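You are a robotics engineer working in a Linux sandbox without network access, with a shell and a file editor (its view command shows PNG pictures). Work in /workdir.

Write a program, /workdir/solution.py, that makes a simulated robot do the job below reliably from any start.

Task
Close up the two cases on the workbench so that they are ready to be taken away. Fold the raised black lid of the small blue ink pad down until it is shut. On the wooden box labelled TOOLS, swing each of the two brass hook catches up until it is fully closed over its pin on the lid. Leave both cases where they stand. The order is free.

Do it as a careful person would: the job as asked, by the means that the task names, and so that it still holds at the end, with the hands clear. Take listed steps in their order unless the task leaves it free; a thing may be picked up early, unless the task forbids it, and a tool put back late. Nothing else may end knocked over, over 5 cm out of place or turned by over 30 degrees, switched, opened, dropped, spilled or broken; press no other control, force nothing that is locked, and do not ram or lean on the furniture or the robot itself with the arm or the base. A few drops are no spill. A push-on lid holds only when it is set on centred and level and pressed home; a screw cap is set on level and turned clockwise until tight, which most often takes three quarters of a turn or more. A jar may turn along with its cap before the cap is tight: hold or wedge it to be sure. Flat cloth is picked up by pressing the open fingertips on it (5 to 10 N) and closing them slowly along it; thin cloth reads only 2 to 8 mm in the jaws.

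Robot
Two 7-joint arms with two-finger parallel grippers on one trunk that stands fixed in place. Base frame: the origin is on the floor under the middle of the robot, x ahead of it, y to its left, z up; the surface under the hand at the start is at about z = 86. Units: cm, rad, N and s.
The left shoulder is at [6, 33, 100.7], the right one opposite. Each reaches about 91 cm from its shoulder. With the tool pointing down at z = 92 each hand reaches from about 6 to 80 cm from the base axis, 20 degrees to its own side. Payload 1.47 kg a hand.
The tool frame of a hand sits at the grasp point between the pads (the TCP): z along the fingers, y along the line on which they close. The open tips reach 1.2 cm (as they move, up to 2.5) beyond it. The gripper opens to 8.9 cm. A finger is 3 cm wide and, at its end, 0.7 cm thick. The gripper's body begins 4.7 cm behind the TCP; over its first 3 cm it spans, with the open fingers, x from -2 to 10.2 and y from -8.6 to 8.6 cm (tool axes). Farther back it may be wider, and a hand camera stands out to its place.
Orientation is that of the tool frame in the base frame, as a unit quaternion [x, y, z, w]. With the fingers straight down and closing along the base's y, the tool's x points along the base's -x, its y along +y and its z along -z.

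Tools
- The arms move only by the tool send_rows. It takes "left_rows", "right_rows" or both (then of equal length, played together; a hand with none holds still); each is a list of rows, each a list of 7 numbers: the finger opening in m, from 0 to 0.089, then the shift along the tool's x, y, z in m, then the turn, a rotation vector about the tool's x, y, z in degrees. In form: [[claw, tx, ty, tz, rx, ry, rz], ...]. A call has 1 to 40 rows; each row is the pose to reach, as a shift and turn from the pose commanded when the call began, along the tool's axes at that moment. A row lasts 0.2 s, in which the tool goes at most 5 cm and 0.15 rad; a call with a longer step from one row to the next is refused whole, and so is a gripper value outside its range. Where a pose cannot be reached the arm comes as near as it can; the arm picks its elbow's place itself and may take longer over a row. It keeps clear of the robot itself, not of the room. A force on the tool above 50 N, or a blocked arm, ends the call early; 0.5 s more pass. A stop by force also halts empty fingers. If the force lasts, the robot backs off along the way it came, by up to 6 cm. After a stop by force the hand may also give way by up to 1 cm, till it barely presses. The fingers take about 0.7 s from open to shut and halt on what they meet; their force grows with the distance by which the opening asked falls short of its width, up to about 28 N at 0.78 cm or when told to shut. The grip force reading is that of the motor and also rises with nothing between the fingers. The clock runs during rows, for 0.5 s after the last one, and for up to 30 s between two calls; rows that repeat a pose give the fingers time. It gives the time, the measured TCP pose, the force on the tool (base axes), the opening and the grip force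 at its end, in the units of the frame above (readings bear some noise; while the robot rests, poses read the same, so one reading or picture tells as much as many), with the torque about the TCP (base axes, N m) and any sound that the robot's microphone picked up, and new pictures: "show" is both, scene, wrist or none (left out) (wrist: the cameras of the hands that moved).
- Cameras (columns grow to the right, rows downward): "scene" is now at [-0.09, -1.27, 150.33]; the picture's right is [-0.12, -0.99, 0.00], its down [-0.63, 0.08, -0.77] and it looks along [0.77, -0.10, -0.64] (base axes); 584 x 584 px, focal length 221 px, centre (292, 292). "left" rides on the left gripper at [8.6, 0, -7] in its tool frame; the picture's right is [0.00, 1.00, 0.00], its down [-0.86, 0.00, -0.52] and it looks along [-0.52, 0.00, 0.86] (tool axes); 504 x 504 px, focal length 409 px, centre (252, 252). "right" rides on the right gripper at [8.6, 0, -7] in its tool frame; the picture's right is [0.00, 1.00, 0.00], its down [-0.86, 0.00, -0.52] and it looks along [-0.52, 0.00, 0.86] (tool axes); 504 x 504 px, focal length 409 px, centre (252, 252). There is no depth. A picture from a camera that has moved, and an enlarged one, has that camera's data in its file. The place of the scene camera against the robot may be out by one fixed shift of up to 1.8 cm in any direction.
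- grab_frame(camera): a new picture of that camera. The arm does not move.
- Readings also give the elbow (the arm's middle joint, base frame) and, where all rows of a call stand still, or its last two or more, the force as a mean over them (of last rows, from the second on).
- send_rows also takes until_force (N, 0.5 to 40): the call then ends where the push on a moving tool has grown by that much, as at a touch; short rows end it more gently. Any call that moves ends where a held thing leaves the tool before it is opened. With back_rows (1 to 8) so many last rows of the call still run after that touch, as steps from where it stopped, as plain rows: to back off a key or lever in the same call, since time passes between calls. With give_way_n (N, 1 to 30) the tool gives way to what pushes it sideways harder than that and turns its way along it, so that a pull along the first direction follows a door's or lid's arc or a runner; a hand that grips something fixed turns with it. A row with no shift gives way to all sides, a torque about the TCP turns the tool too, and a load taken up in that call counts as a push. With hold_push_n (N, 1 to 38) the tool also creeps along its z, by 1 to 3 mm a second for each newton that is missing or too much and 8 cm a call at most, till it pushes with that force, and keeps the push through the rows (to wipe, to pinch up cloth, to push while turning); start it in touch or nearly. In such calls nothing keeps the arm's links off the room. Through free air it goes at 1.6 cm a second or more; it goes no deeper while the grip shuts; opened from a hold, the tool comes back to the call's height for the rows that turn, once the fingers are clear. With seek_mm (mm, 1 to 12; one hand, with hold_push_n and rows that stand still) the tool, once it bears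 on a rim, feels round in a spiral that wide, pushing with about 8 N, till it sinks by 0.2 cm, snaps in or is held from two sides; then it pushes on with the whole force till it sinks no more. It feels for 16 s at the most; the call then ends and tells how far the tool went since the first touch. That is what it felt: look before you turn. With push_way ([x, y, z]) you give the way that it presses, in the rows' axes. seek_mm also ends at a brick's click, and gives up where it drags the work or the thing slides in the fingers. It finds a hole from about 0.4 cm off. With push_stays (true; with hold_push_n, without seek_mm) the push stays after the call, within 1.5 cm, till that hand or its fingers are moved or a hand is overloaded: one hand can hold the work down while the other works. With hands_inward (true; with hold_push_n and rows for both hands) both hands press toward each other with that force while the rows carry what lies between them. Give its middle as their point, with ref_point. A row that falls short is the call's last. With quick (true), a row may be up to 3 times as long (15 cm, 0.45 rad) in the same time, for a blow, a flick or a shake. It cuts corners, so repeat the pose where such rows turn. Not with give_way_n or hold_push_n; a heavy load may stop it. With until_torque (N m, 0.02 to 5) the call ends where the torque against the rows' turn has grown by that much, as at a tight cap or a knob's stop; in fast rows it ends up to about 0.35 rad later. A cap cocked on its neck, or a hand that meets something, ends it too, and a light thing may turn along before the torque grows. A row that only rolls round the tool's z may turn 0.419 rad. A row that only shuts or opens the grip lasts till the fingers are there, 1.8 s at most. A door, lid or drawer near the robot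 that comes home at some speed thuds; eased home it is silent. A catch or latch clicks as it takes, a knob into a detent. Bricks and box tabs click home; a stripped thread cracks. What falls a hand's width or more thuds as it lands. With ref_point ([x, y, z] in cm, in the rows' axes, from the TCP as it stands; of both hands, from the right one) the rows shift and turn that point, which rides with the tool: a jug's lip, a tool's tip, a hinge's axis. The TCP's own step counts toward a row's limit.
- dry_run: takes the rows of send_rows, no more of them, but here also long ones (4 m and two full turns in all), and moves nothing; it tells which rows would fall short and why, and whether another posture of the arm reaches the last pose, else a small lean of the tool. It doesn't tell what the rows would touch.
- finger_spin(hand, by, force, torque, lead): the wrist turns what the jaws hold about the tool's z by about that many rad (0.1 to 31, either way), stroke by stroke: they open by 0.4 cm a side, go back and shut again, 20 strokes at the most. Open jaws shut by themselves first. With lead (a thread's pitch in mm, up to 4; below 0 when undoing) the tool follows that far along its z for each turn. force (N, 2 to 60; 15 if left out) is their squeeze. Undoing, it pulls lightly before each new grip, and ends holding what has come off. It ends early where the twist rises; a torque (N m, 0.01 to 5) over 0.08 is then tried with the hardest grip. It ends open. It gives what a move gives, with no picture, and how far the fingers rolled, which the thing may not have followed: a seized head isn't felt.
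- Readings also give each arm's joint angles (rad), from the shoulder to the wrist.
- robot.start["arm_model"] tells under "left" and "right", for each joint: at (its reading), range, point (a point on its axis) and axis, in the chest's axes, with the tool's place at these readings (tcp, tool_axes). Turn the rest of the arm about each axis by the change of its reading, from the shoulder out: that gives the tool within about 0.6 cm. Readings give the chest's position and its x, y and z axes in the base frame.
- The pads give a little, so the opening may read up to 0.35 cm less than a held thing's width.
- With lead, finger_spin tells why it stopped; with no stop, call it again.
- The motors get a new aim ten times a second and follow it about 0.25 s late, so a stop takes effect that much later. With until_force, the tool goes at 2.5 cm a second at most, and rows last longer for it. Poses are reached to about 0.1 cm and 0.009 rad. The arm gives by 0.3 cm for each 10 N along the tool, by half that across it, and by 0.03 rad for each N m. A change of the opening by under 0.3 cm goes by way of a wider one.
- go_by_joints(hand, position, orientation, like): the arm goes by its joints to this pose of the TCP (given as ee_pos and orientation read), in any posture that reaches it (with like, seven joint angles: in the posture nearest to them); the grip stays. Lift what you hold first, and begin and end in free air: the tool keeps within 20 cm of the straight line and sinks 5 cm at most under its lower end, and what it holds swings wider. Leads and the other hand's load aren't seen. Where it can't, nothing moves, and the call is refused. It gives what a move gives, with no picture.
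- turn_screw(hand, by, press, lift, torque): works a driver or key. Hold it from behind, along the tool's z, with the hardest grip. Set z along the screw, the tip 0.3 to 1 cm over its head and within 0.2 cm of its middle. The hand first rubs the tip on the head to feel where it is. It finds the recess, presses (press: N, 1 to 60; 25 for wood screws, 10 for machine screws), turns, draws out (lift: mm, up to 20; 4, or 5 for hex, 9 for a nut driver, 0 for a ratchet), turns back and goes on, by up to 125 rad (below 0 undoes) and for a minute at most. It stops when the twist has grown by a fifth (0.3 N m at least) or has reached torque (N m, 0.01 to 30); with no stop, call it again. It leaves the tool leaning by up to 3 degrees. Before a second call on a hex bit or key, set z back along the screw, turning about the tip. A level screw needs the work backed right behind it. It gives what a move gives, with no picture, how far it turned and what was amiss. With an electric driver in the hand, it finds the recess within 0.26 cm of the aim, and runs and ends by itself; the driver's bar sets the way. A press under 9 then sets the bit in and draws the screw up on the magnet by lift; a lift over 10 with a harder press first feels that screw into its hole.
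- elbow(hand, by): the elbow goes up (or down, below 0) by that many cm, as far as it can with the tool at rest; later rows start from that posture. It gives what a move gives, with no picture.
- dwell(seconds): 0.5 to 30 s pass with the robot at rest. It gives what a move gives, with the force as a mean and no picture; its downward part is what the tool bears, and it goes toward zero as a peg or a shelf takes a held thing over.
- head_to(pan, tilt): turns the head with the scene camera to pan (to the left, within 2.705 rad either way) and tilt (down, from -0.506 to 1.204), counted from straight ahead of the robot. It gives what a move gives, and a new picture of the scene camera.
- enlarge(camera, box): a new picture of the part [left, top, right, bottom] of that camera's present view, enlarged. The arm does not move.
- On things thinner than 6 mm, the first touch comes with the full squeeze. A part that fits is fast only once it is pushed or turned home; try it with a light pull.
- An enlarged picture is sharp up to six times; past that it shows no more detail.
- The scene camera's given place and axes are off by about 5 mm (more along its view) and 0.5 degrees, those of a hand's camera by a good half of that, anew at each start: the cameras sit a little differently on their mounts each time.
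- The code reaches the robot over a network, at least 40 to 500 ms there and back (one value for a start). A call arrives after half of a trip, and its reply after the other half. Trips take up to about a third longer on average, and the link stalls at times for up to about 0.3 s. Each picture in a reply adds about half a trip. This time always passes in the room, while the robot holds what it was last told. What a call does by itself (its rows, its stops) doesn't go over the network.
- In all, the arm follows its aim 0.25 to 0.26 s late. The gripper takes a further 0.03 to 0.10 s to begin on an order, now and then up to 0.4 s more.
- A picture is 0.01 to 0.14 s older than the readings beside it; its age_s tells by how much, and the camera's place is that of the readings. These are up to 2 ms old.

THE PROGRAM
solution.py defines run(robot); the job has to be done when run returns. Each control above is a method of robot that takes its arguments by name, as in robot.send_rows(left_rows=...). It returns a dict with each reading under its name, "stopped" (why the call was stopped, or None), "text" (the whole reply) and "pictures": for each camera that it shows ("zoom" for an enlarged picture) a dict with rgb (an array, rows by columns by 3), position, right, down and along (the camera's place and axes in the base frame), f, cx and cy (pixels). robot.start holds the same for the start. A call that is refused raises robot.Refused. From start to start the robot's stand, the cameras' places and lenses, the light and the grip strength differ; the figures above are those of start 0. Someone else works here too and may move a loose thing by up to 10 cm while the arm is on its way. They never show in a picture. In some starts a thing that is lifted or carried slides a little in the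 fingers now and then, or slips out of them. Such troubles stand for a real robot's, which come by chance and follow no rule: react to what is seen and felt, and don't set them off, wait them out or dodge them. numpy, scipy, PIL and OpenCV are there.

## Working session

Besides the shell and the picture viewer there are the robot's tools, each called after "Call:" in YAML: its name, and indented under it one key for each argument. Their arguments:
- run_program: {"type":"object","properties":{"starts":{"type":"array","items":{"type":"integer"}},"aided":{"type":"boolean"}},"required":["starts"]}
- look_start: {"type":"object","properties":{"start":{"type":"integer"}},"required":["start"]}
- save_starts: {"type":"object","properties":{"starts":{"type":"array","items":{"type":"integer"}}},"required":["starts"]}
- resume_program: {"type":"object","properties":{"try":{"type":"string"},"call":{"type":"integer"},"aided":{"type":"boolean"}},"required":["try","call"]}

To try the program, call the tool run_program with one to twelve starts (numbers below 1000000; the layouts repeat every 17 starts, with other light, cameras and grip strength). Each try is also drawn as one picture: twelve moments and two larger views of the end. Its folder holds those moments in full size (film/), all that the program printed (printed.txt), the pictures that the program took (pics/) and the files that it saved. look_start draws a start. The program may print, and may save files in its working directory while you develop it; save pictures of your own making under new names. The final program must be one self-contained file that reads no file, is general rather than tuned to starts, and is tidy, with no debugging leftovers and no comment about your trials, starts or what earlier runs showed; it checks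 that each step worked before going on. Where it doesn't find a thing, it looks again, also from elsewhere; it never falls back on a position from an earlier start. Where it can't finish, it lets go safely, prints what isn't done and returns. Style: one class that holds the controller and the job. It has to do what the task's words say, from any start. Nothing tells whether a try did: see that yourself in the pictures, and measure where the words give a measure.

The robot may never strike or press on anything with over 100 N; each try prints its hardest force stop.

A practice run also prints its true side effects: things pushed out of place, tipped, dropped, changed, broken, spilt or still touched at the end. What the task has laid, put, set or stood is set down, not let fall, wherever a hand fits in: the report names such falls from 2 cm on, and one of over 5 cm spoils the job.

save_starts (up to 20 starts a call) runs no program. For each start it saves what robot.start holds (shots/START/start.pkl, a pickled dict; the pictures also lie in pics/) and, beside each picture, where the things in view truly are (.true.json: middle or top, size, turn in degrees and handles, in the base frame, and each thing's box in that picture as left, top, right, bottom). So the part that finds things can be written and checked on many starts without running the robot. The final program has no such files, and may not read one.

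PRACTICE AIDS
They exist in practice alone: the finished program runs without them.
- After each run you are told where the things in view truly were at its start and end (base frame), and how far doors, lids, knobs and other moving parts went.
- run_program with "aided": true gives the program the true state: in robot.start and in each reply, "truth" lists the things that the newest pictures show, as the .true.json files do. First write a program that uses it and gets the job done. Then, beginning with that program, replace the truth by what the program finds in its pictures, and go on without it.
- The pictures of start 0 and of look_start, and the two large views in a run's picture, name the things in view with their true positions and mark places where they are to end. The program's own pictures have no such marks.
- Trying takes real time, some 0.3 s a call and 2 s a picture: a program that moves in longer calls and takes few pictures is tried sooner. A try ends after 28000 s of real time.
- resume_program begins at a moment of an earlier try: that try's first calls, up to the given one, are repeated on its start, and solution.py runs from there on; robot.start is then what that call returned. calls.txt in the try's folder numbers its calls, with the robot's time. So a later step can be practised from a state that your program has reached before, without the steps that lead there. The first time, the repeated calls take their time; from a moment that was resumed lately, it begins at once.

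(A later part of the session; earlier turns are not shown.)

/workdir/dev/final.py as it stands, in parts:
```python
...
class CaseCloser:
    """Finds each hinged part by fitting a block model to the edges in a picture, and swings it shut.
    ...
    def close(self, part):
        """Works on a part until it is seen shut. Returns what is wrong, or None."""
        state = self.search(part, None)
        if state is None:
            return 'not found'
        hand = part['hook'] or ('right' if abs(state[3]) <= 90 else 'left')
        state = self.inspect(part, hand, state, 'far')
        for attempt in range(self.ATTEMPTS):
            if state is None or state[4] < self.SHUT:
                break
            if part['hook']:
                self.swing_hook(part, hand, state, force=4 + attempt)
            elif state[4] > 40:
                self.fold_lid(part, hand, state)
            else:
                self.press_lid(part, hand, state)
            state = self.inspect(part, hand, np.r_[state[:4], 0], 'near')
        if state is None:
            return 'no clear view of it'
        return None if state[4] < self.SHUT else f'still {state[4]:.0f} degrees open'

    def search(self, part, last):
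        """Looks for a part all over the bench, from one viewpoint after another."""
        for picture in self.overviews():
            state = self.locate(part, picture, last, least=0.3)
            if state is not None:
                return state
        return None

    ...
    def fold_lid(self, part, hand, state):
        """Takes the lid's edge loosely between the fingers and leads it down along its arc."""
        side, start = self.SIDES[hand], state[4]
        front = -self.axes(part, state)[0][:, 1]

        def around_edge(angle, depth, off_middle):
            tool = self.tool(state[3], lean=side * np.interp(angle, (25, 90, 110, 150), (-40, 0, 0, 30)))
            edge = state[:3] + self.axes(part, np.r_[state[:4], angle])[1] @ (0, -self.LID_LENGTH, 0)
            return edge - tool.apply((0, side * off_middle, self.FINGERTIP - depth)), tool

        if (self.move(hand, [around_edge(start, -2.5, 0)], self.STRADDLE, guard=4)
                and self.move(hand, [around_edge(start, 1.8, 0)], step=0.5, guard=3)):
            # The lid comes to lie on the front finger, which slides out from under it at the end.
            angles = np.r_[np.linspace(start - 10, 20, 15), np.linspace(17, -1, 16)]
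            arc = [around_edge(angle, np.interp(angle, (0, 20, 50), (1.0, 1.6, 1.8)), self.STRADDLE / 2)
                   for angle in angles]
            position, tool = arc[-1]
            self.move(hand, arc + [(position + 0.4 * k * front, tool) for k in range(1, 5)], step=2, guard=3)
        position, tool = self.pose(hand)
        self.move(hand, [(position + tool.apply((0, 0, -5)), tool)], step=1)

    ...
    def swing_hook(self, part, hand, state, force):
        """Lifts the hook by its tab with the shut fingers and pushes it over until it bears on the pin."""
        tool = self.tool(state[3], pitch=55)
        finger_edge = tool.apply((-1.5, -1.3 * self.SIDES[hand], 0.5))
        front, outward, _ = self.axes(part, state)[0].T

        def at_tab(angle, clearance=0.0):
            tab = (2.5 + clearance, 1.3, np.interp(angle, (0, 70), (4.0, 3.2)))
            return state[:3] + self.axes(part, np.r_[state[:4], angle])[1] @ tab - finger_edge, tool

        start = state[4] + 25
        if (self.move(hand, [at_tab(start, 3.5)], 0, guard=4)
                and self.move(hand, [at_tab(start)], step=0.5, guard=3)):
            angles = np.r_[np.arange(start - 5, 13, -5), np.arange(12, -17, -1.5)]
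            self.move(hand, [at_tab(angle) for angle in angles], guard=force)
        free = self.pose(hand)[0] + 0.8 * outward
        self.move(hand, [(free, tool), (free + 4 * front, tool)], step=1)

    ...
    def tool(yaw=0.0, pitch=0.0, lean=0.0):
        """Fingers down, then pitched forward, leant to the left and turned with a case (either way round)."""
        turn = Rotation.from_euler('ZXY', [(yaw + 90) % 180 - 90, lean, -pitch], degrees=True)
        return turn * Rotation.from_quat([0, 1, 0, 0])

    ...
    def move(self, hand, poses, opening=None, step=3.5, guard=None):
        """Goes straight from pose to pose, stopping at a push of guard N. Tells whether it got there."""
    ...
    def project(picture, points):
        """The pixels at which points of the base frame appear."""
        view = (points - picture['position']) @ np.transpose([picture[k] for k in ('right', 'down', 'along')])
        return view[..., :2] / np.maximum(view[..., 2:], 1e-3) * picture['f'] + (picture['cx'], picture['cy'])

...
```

Call:
run_program:
  starts: [25]
  aided: true

```text
start 25: the program ran to its end; ended at 46 s after 39 calls; force stops 0; side effects: none; picture: runs/015_start25/film.png
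truly, at the start (base frame, cm): ink pad lid middle [42.0, 4.5, 91.5], turned to 100.2 degrees (shut 0.0, open 150.0); left tool box catch middle [57.7, 17.0, 99.6], turned to 70.0 degrees (shut 0.0, open 70.0); right tool box catch middle [57.7, -13.1, 99.6], turned to 70.0 degrees (shut 0.0, open 70.0); ink pad middle [42.0, 0.0, 86.8], turned 0.0 degrees; tool box lid middle [67.9, 2.0, 103.5], turned to -0.0 degrees (shut 0.0, open 105.0); tool box middle [68.4, 2.0, 94.5], turned -90.0 degrees
truly, at the end (base frame, cm): ink pad lid middle [41.9, 0.0, 87.7], turned to -0.0 degrees (shut 0.0, open 150.0); left tool box catch middle [57.7, 17.0, 99.6], turned to 70.0 degrees (shut 0.0, open 70.0); right tool box catch middle [57.7, -13.1, 99.6], turned to 70.0 degrees (shut 0.0, open 70.0); ink pad middle [41.9, 0.3, 86.8], turned 0.0 degrees; tool box middle [68.4, 2.0, 94.5], turned -90.0 degrees; tool box lid middle [67.9, 2.0, 103.5], turned to -0.0 degrees (shut 0.0, open 105.0); sensor cable middle [78.8, -27.5, 76.7]
truly, parts that move: ink pad lid turns from 0 (shut) to 150 (open) degrees: 100.2 at the start, -0 to 100.2 on the way, -0 at the end; left tool box catch turns from 0 (shut) to 70 (open) degrees: 70 at the start, 70 to 70 on the way, 70 at the end; right tool box catch turns from 0 (shut) to 70 (open) degrees: 70 at the start, 70 to 70 on the way, 70 at the end; tool box lid turns from 0 (shut) to 105 (open) degrees: -0 at the start, -0 to -0 on the way, -0 at the end
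25 [-0.1, 0.0, -0.4] [16.62, -48.23, 123.76] [1.899, -0.688, -1.408, 2.555, 0.353, 0.335, -3.061] False [42.   3.7 87.6 -0.  23.6]
25 dwell [0.3, 0.2, -1.2] [16.62, -48.23, 123.76] [1.899, -0.686, -1.407, 2.555, 0.354, 0.335, -3.061] False [42.   3.7 87.6 -0.  23.7]
(20, 1.4) [-0.4, 0.5, -0.4] [17.5, -50.21, 122.04] [1.913, -0.775, -1.457, 2.571, 0.117, 0.305, -2.904] False [42.   3.8 87.6 -0.  19.6]
(15, 1.2) [-0.3, 0.0, 0.2] [18.57, -51.66, 120.23] [1.916, -0.852, -1.499, 2.581, -0.093, 0.298, -2.761] False [42.   3.8 87.6 -0.  15.7]
(15, 1.2) [-0.2, -0.5, -0.4] [18.45, -51.92, 120.0] [1.92, -0.855, -1.508, 2.578, -0.093, 0.305, -2.765] False [42.    3.8  87.6  -0.57 13.5 ]
(12, 1.1) [-0.2, 0.7, 0.9] [18.44, -51.87, 120.14] [1.925, -0.859, -1.52, 2.576, -0.094, 0.304, -2.77] False [42.    3.8  87.6  -0.57 10.9 ]
(10, 1) [-0.8, 0.5, 0.9] [18.44, -51.87, 120.14] [1.922, -0.857, -1.52, 2.583, -0.099, 0.293, -2.773] False [42.   3.8 87.6 -0.   9.9]
(8, 0.9) [0.3, 0.6, 0.3] [18.66, -52.36, 119.63] [1.923, -0.885, -1.541, 2.58, -0.19, 0.304, -2.709] False [42.    3.9  87.6  -0.57  5.3 ]
(6, 0.8) [0.2, -0.7, 0.1] [18.68, -52.51, 118.98] [1.922, -0.899, -1.552, 2.587, -0.194, 0.295, -2.719] False [41.9  4.  87.6 -0.   3.8]
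(4, 0.7) [-1.0, -0.5, 0.0] [18.68, -52.51, 118.98] [1.923, -0.899, -1.555, 2.588, -0.195, 0.293, -2.721] False [41.9  4.  87.6 -0.   2.3]
(2, 0.6) [0.0, -0.2, 0.4] [18.56, -52.5, 118.96] [1.922, -0.895, -1.559, 2.588, -0.199, 0.291, -2.724] False [41.9  4.  87.6 -0.  -0. ]
(1, 0.5) [0.0, -0.2, -0.9] [18.56, -52.5, 118.96] [1.923, -0.895, -1.564, 2.59, -0.201, 0.286, -2.724] False [41.9  4.  87.6 -0.  -0. ]
(0, 0.45) [0.5, -0.6, 0.2] [18.74, -52.62, 119.24] [1.92, -0.897, -1.566, 2.595, -0.202, 0.284, -2.728] False [41.9  4.  87.6 -0.  -0. ]
(-2, 0.3) [-0.1, 0.3, -0.6] [18.82, -52.65, 118.93] [1.927, -0.899, -1.573, 2.587, -0.201, 0.293, -2.726] False [41.9  4.  87.6 -0.  -0. ]
(-4, 0.1) [0.4, -0.2, -0.1] [18.74, -52.92, 118.98] [1.915, -0.904, -1.576, 2.602, -0.208, 0.274, -2.733] False [41.9  4.  87.6 -0.  -0. ]
```

```bash
cd /workdir && python3 - <<'EOF'
s=open('dev/final.py').read()
s=s.replace("(25, 90, 110, 150), (-40, 0, 0, 30)","(20, 90, 110, 150), (-50, 0, 0, 30)")
s=s.replace("np.linspace(start - 10, 20, 15), np.linspace(17, -1, 16)]","np.linspace(start - 10, 20, 15), np.linspace(17, 8, 6), np.linspace(7, -1, 12)]")
s=s.replace("(0, 20, 50), (1.0, 1.6, 1.8)","(10, 20, 50), (0.85, 1.5, 1.8)")
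s=s.replace("""            angles = np.r_[np.arange(start - 5, 13, -5), np.arange(12, -17, -1.5)]
            self.move(hand, [at_tab(angle) for angle in angles], guard=force)
""","""            if self.move(hand, [at_tab(angle) for angle in np.linspace(start, 8, 18)[1:]], guard=10):
                self.move(hand, [at_tab(angle) for angle in np.arange(6.5, -18, -1.5)], guard=force)
""")
s=s.replace("np.interp(angle, (0, 70), (4.0, 3.2))","np.interp(angle, (20, 70), (4.3, 3.3))")
s=s.replace("force=4 + attempt","force=3.5 + attempt")
open('dev/final.py','w').write(s)
EOF
cat dev/final.py dev/logwrap.py > solution.py
```

```text
(no output)
```

Call:
run_program:
  starts: [24,25,26,30,31,32,33,34]

```text
start 24: the program ran to its end; ended at 189 s after 56 calls; force stops 0; side effects: none; picture: runs/016_start24/film.png
truly, at the start (base frame, cm): ink pad lid middle [42.0, 9.5, 91.5], turned to 100.2 degrees (shut 0.0, open 150.0); left tool box catch middle [57.7, 22.1, 99.6], turned to 70.0 degrees (shut 0.0, open 70.0); right tool box catch middle [57.7, -8.1, 99.6], turned to 70.0 degrees (shut 0.0, open 70.0); ink pad middle [42.0, 5.0, 86.8], turned 0.0 degrees; tool box lid middle [67.9, 7.0, 103.5], turned to -0.0 degrees (shut 0.0, open 105.0); tool box middle [68.4, 7.0, 94.5], turned -90.0 degrees
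truly, at the end (base frame, cm): ink pad lid middle [42.0, 4.9, 87.7], turned to -0.0 degrees (shut 0.0, open 150.0); left tool box catch middle [57.7, 20.2, 101.9], turned to 0.0 degrees (shut 0.0, open 70.0); right tool box catch middle [57.7, -6.1, 101.9], turned to 0.0 degrees (shut 0.0, open 70.0); tool box lid middle [67.9, 7.0, 103.5], turned to -0.0 degrees (shut 0.0, open 105.0); ink pad middle [42.0, 5.1, 86.8], turned 0.0 degrees
truly, parts that move: ink pad lid turns from 0 (shut) to 150 (open) degrees: 100.2 at the start, -0 to 100.2 on the way, -0 at the end; left tool box catch turns from 0 (shut) to 70 (open) degrees: 70 at the start, -0 to 70 on the way, 0 at the end; right tool box catch turns from 0 (shut) to 70 (open) degrees: 70 at the start, -0 to 70 on the way, 0 at the end; tool box lid turns from 0 (shut) to 105 (open) degrees: -0 at the start, -0 to -0 on the way, -0 at the end
ink pad lid: shut
right hook: shut
left hook: shut

start 25: the program ran to its end; ended at 181 s after 64 calls; force stops 0; side effects: none; picture: runs/016_start25/film.png
truly, at the start (base frame, cm): ink pad lid middle [42.0, 4.5, 91.5], turned to 100.2 degrees (shut 0.0, open 150.0); left tool box catch middle [57.7, 17.0, 99.6], turned to 70.0 degrees (shut 0.0, open 70.0); right tool box catch middle [57.7, -13.1, 99.6], turned to 70.0 degrees (shut 0.0, open 70.0); ink pad middle [42.0, 0.0, 86.8], turned 0.0 degrees; tool box lid middle [67.9, 2.0, 103.5], turned to -0.0 degrees (shut 0.0, open 105.0); tool box middle [68.4, 2.0, 94.5], turned -90.0 degrees
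truly, at the end (base frame, cm): ink pad lid middle [42.0, 0.0, 87.7], turned to -0.0 degrees (shut 0.0, open 150.0); left tool box catch middle [57.8, 15.2, 101.9], turned to 0.0 degrees (shut 0.0, open 70.0); right tool box catch middle [57.7, -11.2, 101.9], turned to 0.0 degrees (shut 0.0, open 70.0)
truly, parts that move: ink pad lid turns from 0 (shut) to 150 (open) degrees: 100.2 at the start, -0 to 100.2 on the way, -0 at the end; left tool box catch turns from 0 (shut) to 70 (open) degrees: 70 at the start, -0 to 70 on the way, 0 at the end; right tool box catch turns from 0 (shut) to 70 (open) degrees: 70 at the start, -0 to 70 on the way, 0 at the end; tool box lid turns from 0 (shut) to 105 (open) degrees: -0 at the start, -0 to -0 on the way, -0 at the end
ink pad lid: shut
right hook: shut
left hook: shut

start 26: the program ran to its end; ended at 180 s after 57 calls; force stops 0; side effects: none; picture: runs/016_start26/film.png
truly, at the start (base frame, cm): ink pad lid middle [42.0, 9.5, 91.5], turned to 100.2 degrees (shut 0.0, open 150.0); left tool box catch middle [57.7, 22.0, 99.6], turned to 70.0 degrees (shut 0.0, open 70.0); right tool box catch middle [57.7, -8.1, 99.6], turned to 70.0 degrees (shut 0.0, open 70.0); ink pad middle [42.0, 5.0, 86.8], turned 0.0 degrees; tool box lid middle [67.9, 7.0, 103.5], turned to -0.0 degrees (shut 0.0, open 105.0); tool box middle [68.4, 7.0, 94.5], turned -90.0 degrees
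truly, at the end (base frame, cm): ink pad lid middle [42.0, 4.8, 87.7], turned to -0.0 degrees (shut 0.0, open 150.0); left tool box catch middle [57.7, 20.2, 101.9], turned to 0.0 degrees (shut 0.0, open 70.0); right tool box catch middle [57.7, -6.2, 101.9], turned to 0.0 degrees (shut 0.0, open 70.0); tool box lid middle [67.9, 7.0, 103.5], turned to -0.0 degrees (shut 0.0, open 105.0); ink pad middle [42.0, 5.0, 86.8], turned 0.0 degrees
truly, parts that move: ink pad lid turns from 0 (shut) to 150 (open) degrees: 100.2 at the start, -0 to 100.2 on the way, -0 at the end; left tool box catch turns from 0 (shut) to 70 (open) degrees: 70 at the start, -0 to 70 on the way, 0 at the end; right tool box catch turns from 0 (shut) to 70 (open) degrees: 70 at the start, -0 to 70 on the way, 0 at the end; tool box lid turns from 0 (shut) to 105 (open) degrees: -0 at the start, -0 to -0 on the way, -0 at the end
ink pad lid: shut
right hook: shut
left hook: shut

start 30: the program ran to its end; ended at 148 s after 48 calls; force stops 0; side effects: none; picture: runs/016_start30/film.png
truly, at the start (base frame, cm): ink pad lid middle [42.0, 9.5, 91.5], turned to 100.2 degrees (shut 0.0, open 150.0); left tool box catch middle [57.7, 22.0, 99.6], turned to 70.0 degrees (shut 0.0, open 70.0); right tool box catch middle [57.7, -8.1, 99.6], turned to 70.0 degrees (shut 0.0, open 70.0); ink pad middle [42.0, 5.0, 86.8], turned 0.0 degrees; tool box lid middle [67.9, 7.0, 103.5], turned to -0.0 degrees (shut 0.0, open 105.0)
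truly, at the end (base frame, cm): ink pad lid middle [42.0, 4.9, 87.7], turned to -0.0 degrees (shut 0.0, open 150.0); left tool box catch middle [57.7, 20.2, 101.9], turned to 0.0 degrees (shut 0.0, open 70.0); right tool box catch middle [57.7, -6.2, 101.9], turned to 0.0 degrees (shut 0.0, open 70.0); tool box lid middle [67.9, 7.0, 103.5], turned to -0.0 degrees (shut 0.0, open 105.0); ink pad middle [42.0, 5.1, 86.8], turned -1.0 degrees
truly, parts that move: ink pad lid turns from 0 (shut) to 150 (open) degrees: 100.2 at the start, -0 to 100.2 on the way, -0 at the end; left tool box catch turns from 0 (shut) to 70 (open) degrees: 70 at the start, -0 to 70 on the way, 0 at the end; right tool box catch turns from 0 (shut) to 70 (open) degrees: 70 at the start, -0 to 70 on the way, 0 at the end; tool box lid turns from 0 (shut) to 105 (open) degrees: -0 at the start, -0 to -0 on the way, -0 at the end
ink pad lid: shut
right hook: shut
left hook: shut

start 31: the program ran to its end; ended at 147 s after 43 calls; force stops 0; side effects: none; picture: runs/016_start31/film.png
truly, at the start (base frame, cm): ink pad lid middle [42.0, 4.5, 91.5], turned to 100.2 degrees (shut 0.0, open 150.0); left tool box catch middle [57.7, 17.0, 99.6], turned to 70.0 degrees (shut 0.0, open 70.0); right tool box catch middle [57.7, -13.1, 99.6], turned to 70.0 degrees (shut 0.0, open 70.0); ink pad middle [42.0, 0.0, 86.8], turned 0.0 degrees; tool box lid middle [67.9, 2.0, 103.5], turned to -0.0 degrees (shut 0.0, open 105.0); tool box middle [68.4, 2.0, 94.5], turned -90.0 degrees
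truly, at the end (base frame, cm): ink pad lid middle [41.9, -0.1, 87.7], turned to -0.0 degrees (shut 0.0, open 150.0); left tool box catch middle [57.7, 15.2, 101.9], turned to 0.0 degrees (shut 0.0, open 70.0); right tool box catch middle [57.7, -11.2, 101.9], turned to 0.0 degrees (shut 0.0, open 70.0)
truly, parts that move: ink pad lid turns from 0 (shut) to 150 (open) degrees: 100.2 at the start, -0 to 100.2 on the way, -0 at the end; left tool box catch turns from 0 (shut) to 70 (open) degrees: 70 at the start, -0 to 70 on the way, 0 at the end; right tool box catch turns from 0 (shut) to 70 (open) degrees: 70 at the start, -0 to 70 on the way, 0 at the end; tool box lid turns from 0 (shut) to 105 (open) degrees: -0 at the start, -0 to -0 on the way, -0 at the end
ink pad lid: shut
right hook: shut
left hook: shut

start 32: the program ran to its end; ended at 170 s after 50 calls; force stops 0; side effects: none; picture: runs/016_start32/film.png
truly, at the start (base frame, cm): ink pad lid middle [42.0, 4.5, 91.5], turned to 100.2 degrees (shut 0.0, open 150.0); left tool box catch middle [57.7, 17.1, 99.6], turned to 70.0 degrees (shut 0.0, open 70.0); right tool box catch middle [57.7, -13.1, 99.6], turned to 70.0 degrees (shut 0.0, open 70.0); tool box lid middle [67.9, 2.0, 103.5], turned to -0.0 degrees (shut 0.0, open 105.0); ink pad middle [42.0, 0.0, 86.8], turned 0.0 degrees
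truly, at the end (base frame, cm): ink pad lid middle [42.0, -0.2, 87.7], turned to -0.0 degrees (shut 0.0, open 150.0); left tool box catch middle [57.7, 15.2, 101.9], turned to 0.0 degrees (shut 0.0, open 70.0); right tool box catch middle [57.7, -11.2, 101.9], turned to 0.0 degrees (shut 0.0, open 70.0)
truly, parts that move: ink pad lid turns from 0 (shut) to 150 (open) degrees: 100.2 at the start, -0 to 100.2 on the way, -0 at the end; left tool box catch turns from 0 (shut) to 70 (open) degrees: 70 at the start, -0 to 70 on the way, 0 at the end; right tool box catch turns from 0 (shut) to 70 (open) degrees: 70 at the start, -0 to 70 on the way, 0 at the end; tool box lid turns from 0 (shut) to 105 (open) degrees: -0 at the start, -0 to -0 on the way, -0 at the end
ink pad lid: shut
right hook: shut
left hook: shut

start 33: the program ran to its end; ended at 129 s after 43 calls; force stops 0; side effects: none; picture: runs/016_start33/film.png
truly, at the start (base frame, cm): ink pad lid middle [42.0, 4.5, 91.5], turned to 100.2 degrees (shut 0.0, open 150.0); left tool box catch middle [57.7, 17.1, 99.6], turned to 70.0 degrees (shut 0.0, open 70.0); right tool box catch middle [57.7, -13.1, 99.6], turned to 70.0 degrees (shut 0.0, open 70.0); ink pad middle [42.0, 0.0, 86.8], turned 0.0 degrees; tool box lid middle [67.9, 2.0, 103.5], turned to -0.0 degrees (shut 0.0, open 105.0)
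truly, at the end (base frame, cm): ink pad lid middle [41.9, 0.0, 87.7], turned to -0.0 degrees (shut 0.0, open 150.0); left tool box catch middle [57.7, 15.2, 101.9], turned to 0.0 degrees (shut 0.0, open 70.0); right tool box catch middle [57.7, -11.2, 101.9], turned to 0.0 degrees (shut 0.0, open 70.0)
truly, parts that move: ink pad lid turns from 0 (shut) to 150 (open) degrees: 100.2 at the start, -0 to 100.2 on the way, -0 at the end; left tool box catch turns from 0 (shut) to 70 (open) degrees: 70 at the start, -0 to 70 on the way, 0 at the end; right tool box catch turns from 0 (shut) to 70 (open) degrees: 70 at the start, -0 to 70 on the way, 0 at the end; tool box lid turns from 0 (shut) to 105 (open) degrees: -0 at the start, -0 to -0 on the way, -0 at the end
ink pad lid: shut
right hook: shut
left hook: shut

start 34: the program ran to its end; ended at 138 s after 43 calls; force stops 0; side effects: none; picture: runs/016_start34/film.png
truly, at the start (base frame, cm): ink pad lid middle [42.0, -0.5, 91.5], turned to 100.2 degrees (shut 0.0, open 150.0); left tool box catch middle [57.7, 12.1, 99.6], turned to 70.0 degrees (shut 0.0, open 70.0); right tool box catch middle [57.7, -18.1, 99.6], turned to 70.0 degrees (shut 0.0, open 70.0); ink pad middle [42.0, -5.0, 86.8], turned 0.0 degrees; tool box lid middle [67.9, -3.0, 103.5], turned to -0.0 degrees (shut 0.0, open 105.0)
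truly, at the end (base frame, cm): ink pad lid middle [42.0, -5.0, 87.7], turned to -0.0 degrees (shut 0.0, open 150.0); left tool box catch middle [57.7, 10.2, 101.9], turned to 0.0 degrees (shut 0.0, open 70.0); right tool box catch middle [57.7, -16.2, 101.9], turned to 0.0 degrees (shut 0.0, open 70.0); ink pad middle [42.0, -4.8, 86.8], turned 0.0 degrees
truly, parts that move: ink pad lid turns from 0 (shut) to 150 (open) degrees: 100.2 at the start, -0 to 100.2 on the way, -0 at the end; left tool box catch turns from 0 (shut) to 70 (open) degrees: 70 at the start, -0 to 70 on the way, 0 at the end; right tool box catch turns from 0 (shut) to 70 (open) degrees: 70 at the start, -0 to 70 on the way, 0 at the end; tool box lid turns from 0 (shut) to 105 (open) degrees: -0 at the start, -0 to -0 on the way, -0 at the end
ink pad lid: shut
right hook: shut
left hook: shut
```

```bash
cd /workdir && cat > dev/brief.py <<'EOF'
import sys,glob,re
for d in sorted(glob.glob(f'runs/{sys.argv[1]}_start*'),key=lambda d:int(d.split('start')[1])):
    print('==',d); out=[]
    for l in open(d+'/log.txt'):
        w=l.split()
        if w[1]=='LOC':
            m=re.search(r'(lid|hook) (\[.*?\]|None) \| \[(\(.*?\))?',l); st=m.group(2)
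            if st!='None': v=[float(x) for x in st[1:-1].split()]; st='%.1f,%.1f,%.0f°,%.0f'%(v[0],v[1],v[3],v[4])
            out.append('L%s[%s q%s]'%(w[3][0],st,m.group(3).split(',')[1].strip() if m.group(3) else ''))
        elif w[1]=='MOVE':
            if ' False ' in l or int(w[3])>5 or 'THUD' in l:
                e=re.search(r'err (\[.*?\]) ([\d.]+)',l); v=[float(x) for x in e.group(1)[1:-1].split()]
                out.append('M%s%s(%.1f,%.1f,%.1f%s)%s'%(w[3],'!' if ' False ' in l else '',*v,' rot '+e.group(2) if float(e.group(2))>.03 else '','THUD' if 'THUD' in l else ''))
        else: out.append(l.strip())
    print(' '.join(out))
EOF
python3 dev/brief.py 016
```

```text
== runs/016_start24
Li[42.2,8.1,0°,103 q0.7] Li[41.9,8.4,-0°,102 q0.66] Li[41.7,8.4,-0°,100 q0.7] M37(-0.0,0.1,-0.0)THUD Li[41.7,8.6,-0°,-0 q0.76] Lr[58.7,-6.0,1°,72 q0.4] Lr[57.9,-5.8,-0°,70 q0.56] Lr[57.9,-5.8,0°,70 q0.64] M17!(0.1,-1.0,-0.3) Lr[57.9,-5.7,0°,33 q0.58] M17(0.1,-0.0,0.1) M17!(-0.0,-0.4,-0.1) Lr[57.8,-5.7,0°,-0 q0.64] Ll[58.2,19.1,1°,71 q0.39] Ll[58.4,19.7,-0°,70 q0.56] Ll[58.2,19.7,-1°,69 q0.6] M17(0.1,0.0,-0.1) M17!(-0.0,1.7,-0.4) Ll[58.2,19.7,-0°,12 q0.53] M17(0.0,-0.1,-0.0) M17!(-0.0,0.6,0.1) Ll[58.2,19.7,-0°,-1 q0.61]
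== runs/016_start25
Li[42.4,2.7,0°,102 q0.68] Li[41.5,3.7,0°,101 q0.63] Li[41.6,3.8,1°,100 q0.65] M37(-0.2,0.1,0.2) Li[41.5,4.2,1°,0 q0.75] Lr[58.2,-11.6,1°,72 q0.39] Lr[58.1,-10.3,0°,68 q0.49] Lr[58.3,-10.4,1°,68 q0.57] M17(-0.1,-0.0,-0.0) M17!(-0.1,-1.8,-0.4) Lr[58.3,-10.4,1°,13 q0.5] M17(-0.0,-0.0,0.0) M17!(0.1,-1.4,-0.2) Lr[58.2,-10.4,1°,-1 q0.58] Ll[57.9,13.5,-0°,70 q0.41] Ll[58.2,14.5,-0°,70 q0.51] Ll[58.4,14.5,-0°,70 q0.63] M17(-0.2,-0.2,-0.1) M17!(-0.2,1.8,-0.6) Ll[58.3,14.5,-0°,16 q0.56] M17(-0.1,0.1,0.1) M17!(-0.0,1.8,-0.4) Ll[58.4,14.5,0°,17 q0.53] M17(0.1,0.0,-0.1) M17!(-0.0,1.3,-0.2) Ll[58.5,14.5,-0°,-0 q0.61]
== runs/016_start26
Li[42.1,9.5,0°,102 q0.71] Li[42.2,8.7,-0°,102 q0.62] Li[42.1,8.7,-0°,100 q0.7] M37!(0.0,1.7,0.8) M1(-0.0,-0.1,-0.0)THUD Li[42.1,8.8,-0°,0 q0.74] Lr[58.2,-4.8,1°,68 q0.41] Lr[58.4,-5.5,-1°,69 q0.56] Lr[58.6,-5.5,0°,70 q0.63] M17(-0.0,-0.1,0.0) M17!(0.1,-1.4,-0.3) Lr[58.5,-5.5,0°,0 q0.7] Ll[58.1,20.3,0°,70 q0.37] Ll[58.4,19.6,-0°,69 q0.54] Ll[58.2,19.6,-0°,69 q0.6] M17(-0.1,-0.1,0.1) M17!(-0.0,1.8,-0.4) Ll[58.2,19.6,-0°,19 q0.56] M17(-0.1,0.0,-0.0) M17!(0.0,1.7,-0.4) Ll[58.2,19.6,-0°,14 q0.52] M17(0.0,-0.1,0.0) M17!(-0.0,0.6,-0.1) Ll[58.2,19.6,0°,-0 q0.58]
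== runs/016_start30
Li[42.7,8.1,0°,102 q0.7] Li[42.4,8.2,-0°,101 q0.63] Li[42.3,8.3,-1°,100 q0.71] M37(-0.1,-0.1,0.1)THUD Li[42.4,8.5,-1°,1 q0.78] Lr[59.1,-6.1,1°,67 q0.39] Lr[58.7,-6.0,-1°,71 q0.5] Lr[58.7,-5.9,-0°,70 q0.61] M17(0.0,-0.1,-0.1) M17!(-0.0,-1.0,-0.0) Lr[58.7,-5.9,-0°,0 q0.59] Ll[58.9,19.0,0°,70 q0.33] Ll[59.2,19.8,0°,70 q0.56] Ll[59.2,19.7,-0°,70 q0.62] M1!(0.1,-0.1,0.0) Ll[59.2,19.7,0°,70 q0.63] M17(0.1,-0.0,0.0) M17!(-0.1,1.2,-0.2) Ll[59.2,19.7,-0°,-0 q0.61]
== runs/016_start31
Li[41.6,3.3,-0°,102 q0.71] Li[41.6,3.5,0°,101 q0.59] Li[41.5,3.5,0°,100 q0.65] M37(-0.1,0.1,-0.1)THUD Li[41.5,3.8,-1°,-0 q0.74] Lr[57.7,-10.9,1°,68 q0.43] Lr[57.8,-10.7,-0°,70 q0.45] Lr[58.0,-10.7,-0°,70 q0.58] M17(0.0,-0.0,-0.0) M17!(-0.0,-0.5,0.0) Lr[58.0,-10.7,0°,0 q0.59] Ll[57.3,14.2,0°,71 q0.39] Ll[58.8,14.6,-0°,70 q0.51] Ll[58.8,14.6,-0°,70 q0.61] M17(-0.0,0.0,0.1) M17!(0.0,1.2,-0.2) Ll[58.8,14.6,-1°,-0 q0.57]
== runs/016_start32
Li[43.5,3.7,-0°,102 q0.72] Li[41.7,3.9,0°,101 q0.67] Li[41.6,3.9,-0°,100 q0.71] M37!(0.0,1.7,1.0) M1(-0.1,-0.1,-0.1)THUD Li[41.5,4.0,0°,-1 q0.77] Lr[59.4,-10.5,-0°,69 q0.42] Lr[57.8,-10.3,-0°,70 q0.51] Lr[58.0,-10.3,0°,70 q0.61] M17(-0.1,-0.1,0.0) M17!(0.0,-0.9,-0.1) Lr[58.0,-10.3,0°,0 q0.67] Ll[59.2,14.5,0°,70 q0.43] Ll[58.3,14.5,-0°,71 q0.54] Ll[58.3,14.6,-1°,70 q0.62] M17(-0.1,0.1,0.2) M17!(-0.1,1.9,-0.6) Ll[58.2,14.6,-0°,18 q0.6] M17(-0.0,-0.1,0.0) M17!(-0.0,0.7,-0.1) Ll[58.3,14.6,-1°,-1 q0.6]
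== runs/016_start33
Li[43.7,3.8,-0°,101 q0.72] Li[42.2,3.6,0°,101 q0.71] Li[42.2,3.6,-0°,100 q0.71] M37(0.0,0.0,-0.0)THUD Li[42.1,3.9,-1°,-0 q0.78] Lr[59.5,-10.4,0°,72 q0.4] Lr[58.7,-10.6,-0°,71 q0.58] Lr[58.6,-10.6,-0°,70 q0.65] M17(0.0,-0.0,0.0) M17!(0.0,-1.2,-0.2) Lr[58.7,-10.6,0°,0 q0.67] Ll[59.5,14.6,0°,71 q0.36] Ll[58.8,14.1,-1°,70 q0.52] Ll[59.0,14.1,-0°,69 q0.61] M17(-0.0,-0.1,0.1) M17!(0.0,1.8,-0.4) Ll[59.1,14.1,-1°,-1 q0.55]
== runs/016_start34
Li[42.3,-2.4,-1°,102 q0.74] Li[41.8,-1.2,0°,101 q0.71] Li[41.8,-1.2,0°,100 q0.72] M37(0.1,-0.1,0.0)THUD Li[41.8,-0.9,0°,0 q0.77] Lr[58.0,-16.5,0°,68 q0.44] Lr[58.5,-15.3,0°,71 q0.56] Lr[58.6,-15.3,1°,70 q0.67] M17(0.1,0.0,0.1) M17!(-0.1,-1.5,-0.3) Lr[58.6,-15.3,0°,0 q0.67] Ll[57.8,8.6,-0°,69 q0.4] Ll[58.5,9.7,0°,70 q0.53] Ll[58.6,9.7,-0°,70 q0.63] M17(0.1,0.1,-0.0) M17!(-0.1,1.1,-0.1) Ll[58.6,9.7,-0°,1 q0.65]
```

```bash
cd /workdir && grep -n "MOVE left" runs/016_start25/log.txt | cut -c1-150 | sed -n 2,12p; sed -n '42,52p' runs/016_start25/calls.txt | tr '\n' ';'
cat > dev/exp3.py <<'EOF'


def run(robot):
    s=CaseCloser(robot); print(robot.start['text'][:900])
    robot.grab_frame(camera='left')
    robot.enlarge(camera='left',box=[150,250,350,450])
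    s.move('right',[(np.array([40,-3,112.]),s.tool(50,55))])
    s.move('right',[(np.array([45,2,106.]),s.tool(50,62))],guard=5)
    p=robot.grab_frame(camera='right')['pictures']['right']
    u,v=s.project(p,np.array([56.5,16.5,102.5])); print(u,v)
    robot.enlarge(camera='right',box=[int(u-70),int(v-70),int(u+70),int(v+70)])
    p=robot.grab_frame(camera='scene')['pictures']['scene']
    u,v=s.project(p,np.array([56.5,16.5,102.5]))
    robot.enlarge(camera='scene',box=[int(u-25),int(v-25),int(u+25),int(v+25)])
EOF
cat dev/final.py dev/exp3.py > solution.py
```

```text
36:105.8 MOVE left 1 {} True goal [ 40.86   8.51 114.69] err [-0.09 -0.03  0.15] 0.005 F [-0.4, 0.4, 0.1]  q [0.702, -0.473, 0.07, 2.133, -0.367, 1.12
38:116.0 MOVE left 1 {'guard': 6} True goal [ 50.2   16.05 106.4 ] err [ 0.09 -0.28 -0.06] 0.006 F [-0.2, -0.7, -0.1]  q [0.401, -0.459, 0.007, 2.525,
40:123.9 MOVE left 1 {'guard': 4} True goal [51.18 19.07 96.89] err [ 0.05  0.49 -0.04] 0.005 F [-0.1, 0.0, -0.2]  q [0.084, -0.283, 0.148, 2.543, -1.
41:126.0 MOVE left 1 {'step': 0.5, 'guard': 3} True goal [54.67 19.05 96.89] err [ 0.08 -0.23  0.06] 0.005 F [-0.1, -0.1, -0.4]  q [0.08, -0.161, 0.15
42:130.1 MOVE left 17 {'guard': 10} True goal [ 54.67  17.75 102.54] err [-0.25 -0.2  -0.15] 0.005 F [0.3, 0.5, -0.7]  q [0.066, -0.279, 0.178, 2.459,
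43:131.2 MOVE left 17 {'guard': 3.5} False goal [ 54.65  15.81 102.95] err [-0.19  1.79 -0.55] 0.005 F [0.1, -0.5, 0.4] stopped in row 2 (left hand): 
44:133.0 MOVE left 2 {'step': 1} True goal [ 50.47  18.43 102.4 ] err [-0.01 -0.06  0.19] 0.005 F [0.5, -0.4, 0.5]  q [0.105, -0.438, 0.145, 2.604, -1
45:135.3 MOVE left 1 {'guard': 6} True goal [ 50.42  16.09 106.4 ] err [ 0.15  0.18 -0.07] 0.003 F [0.4, -0.6, 0.8]  q [0.368, -0.459, 0.023, 2.529, -
47:142.2 MOVE left 1 {'guard': 4} True goal [ 51.09  19.39 100.57] err [-0.25 -0.14 -0.11] 0.003 F [0.4, -0.6, -0.9]  q [-0.005, -0.389, 0.215, 2.583,
48:144.4 MOVE left 1 {'step': 0.5, 'guard': 3} True goal [ 54.59  19.37 100.57] err [ 0.21 -0.   -0.02] 0.004 F [-0.9, -0.8, 0.5]  q [-0.021, -0.244, 
49:148.4 MOVE left 17 {'guard': 10} True goal [ 54.58  17.74 102.54] err [-0.13  0.07  0.09] 0.005 F [-0.4, 0.0, 0.2]  q [0.014, -0.29, 0.222, 2.461, 
42 116.2 s grab_frame;43 123.9 s send_rows;44 126.0 s send_rows;45 130.1 s send_rows;46 131.2 s send_rows;47 133.0 s send_rows;48 135.3 s send_rows;49 135.4 s grab_frame;50 142.2 s send_rows;51 144.4 s send_rows;52 148.4 s send_rows;
```

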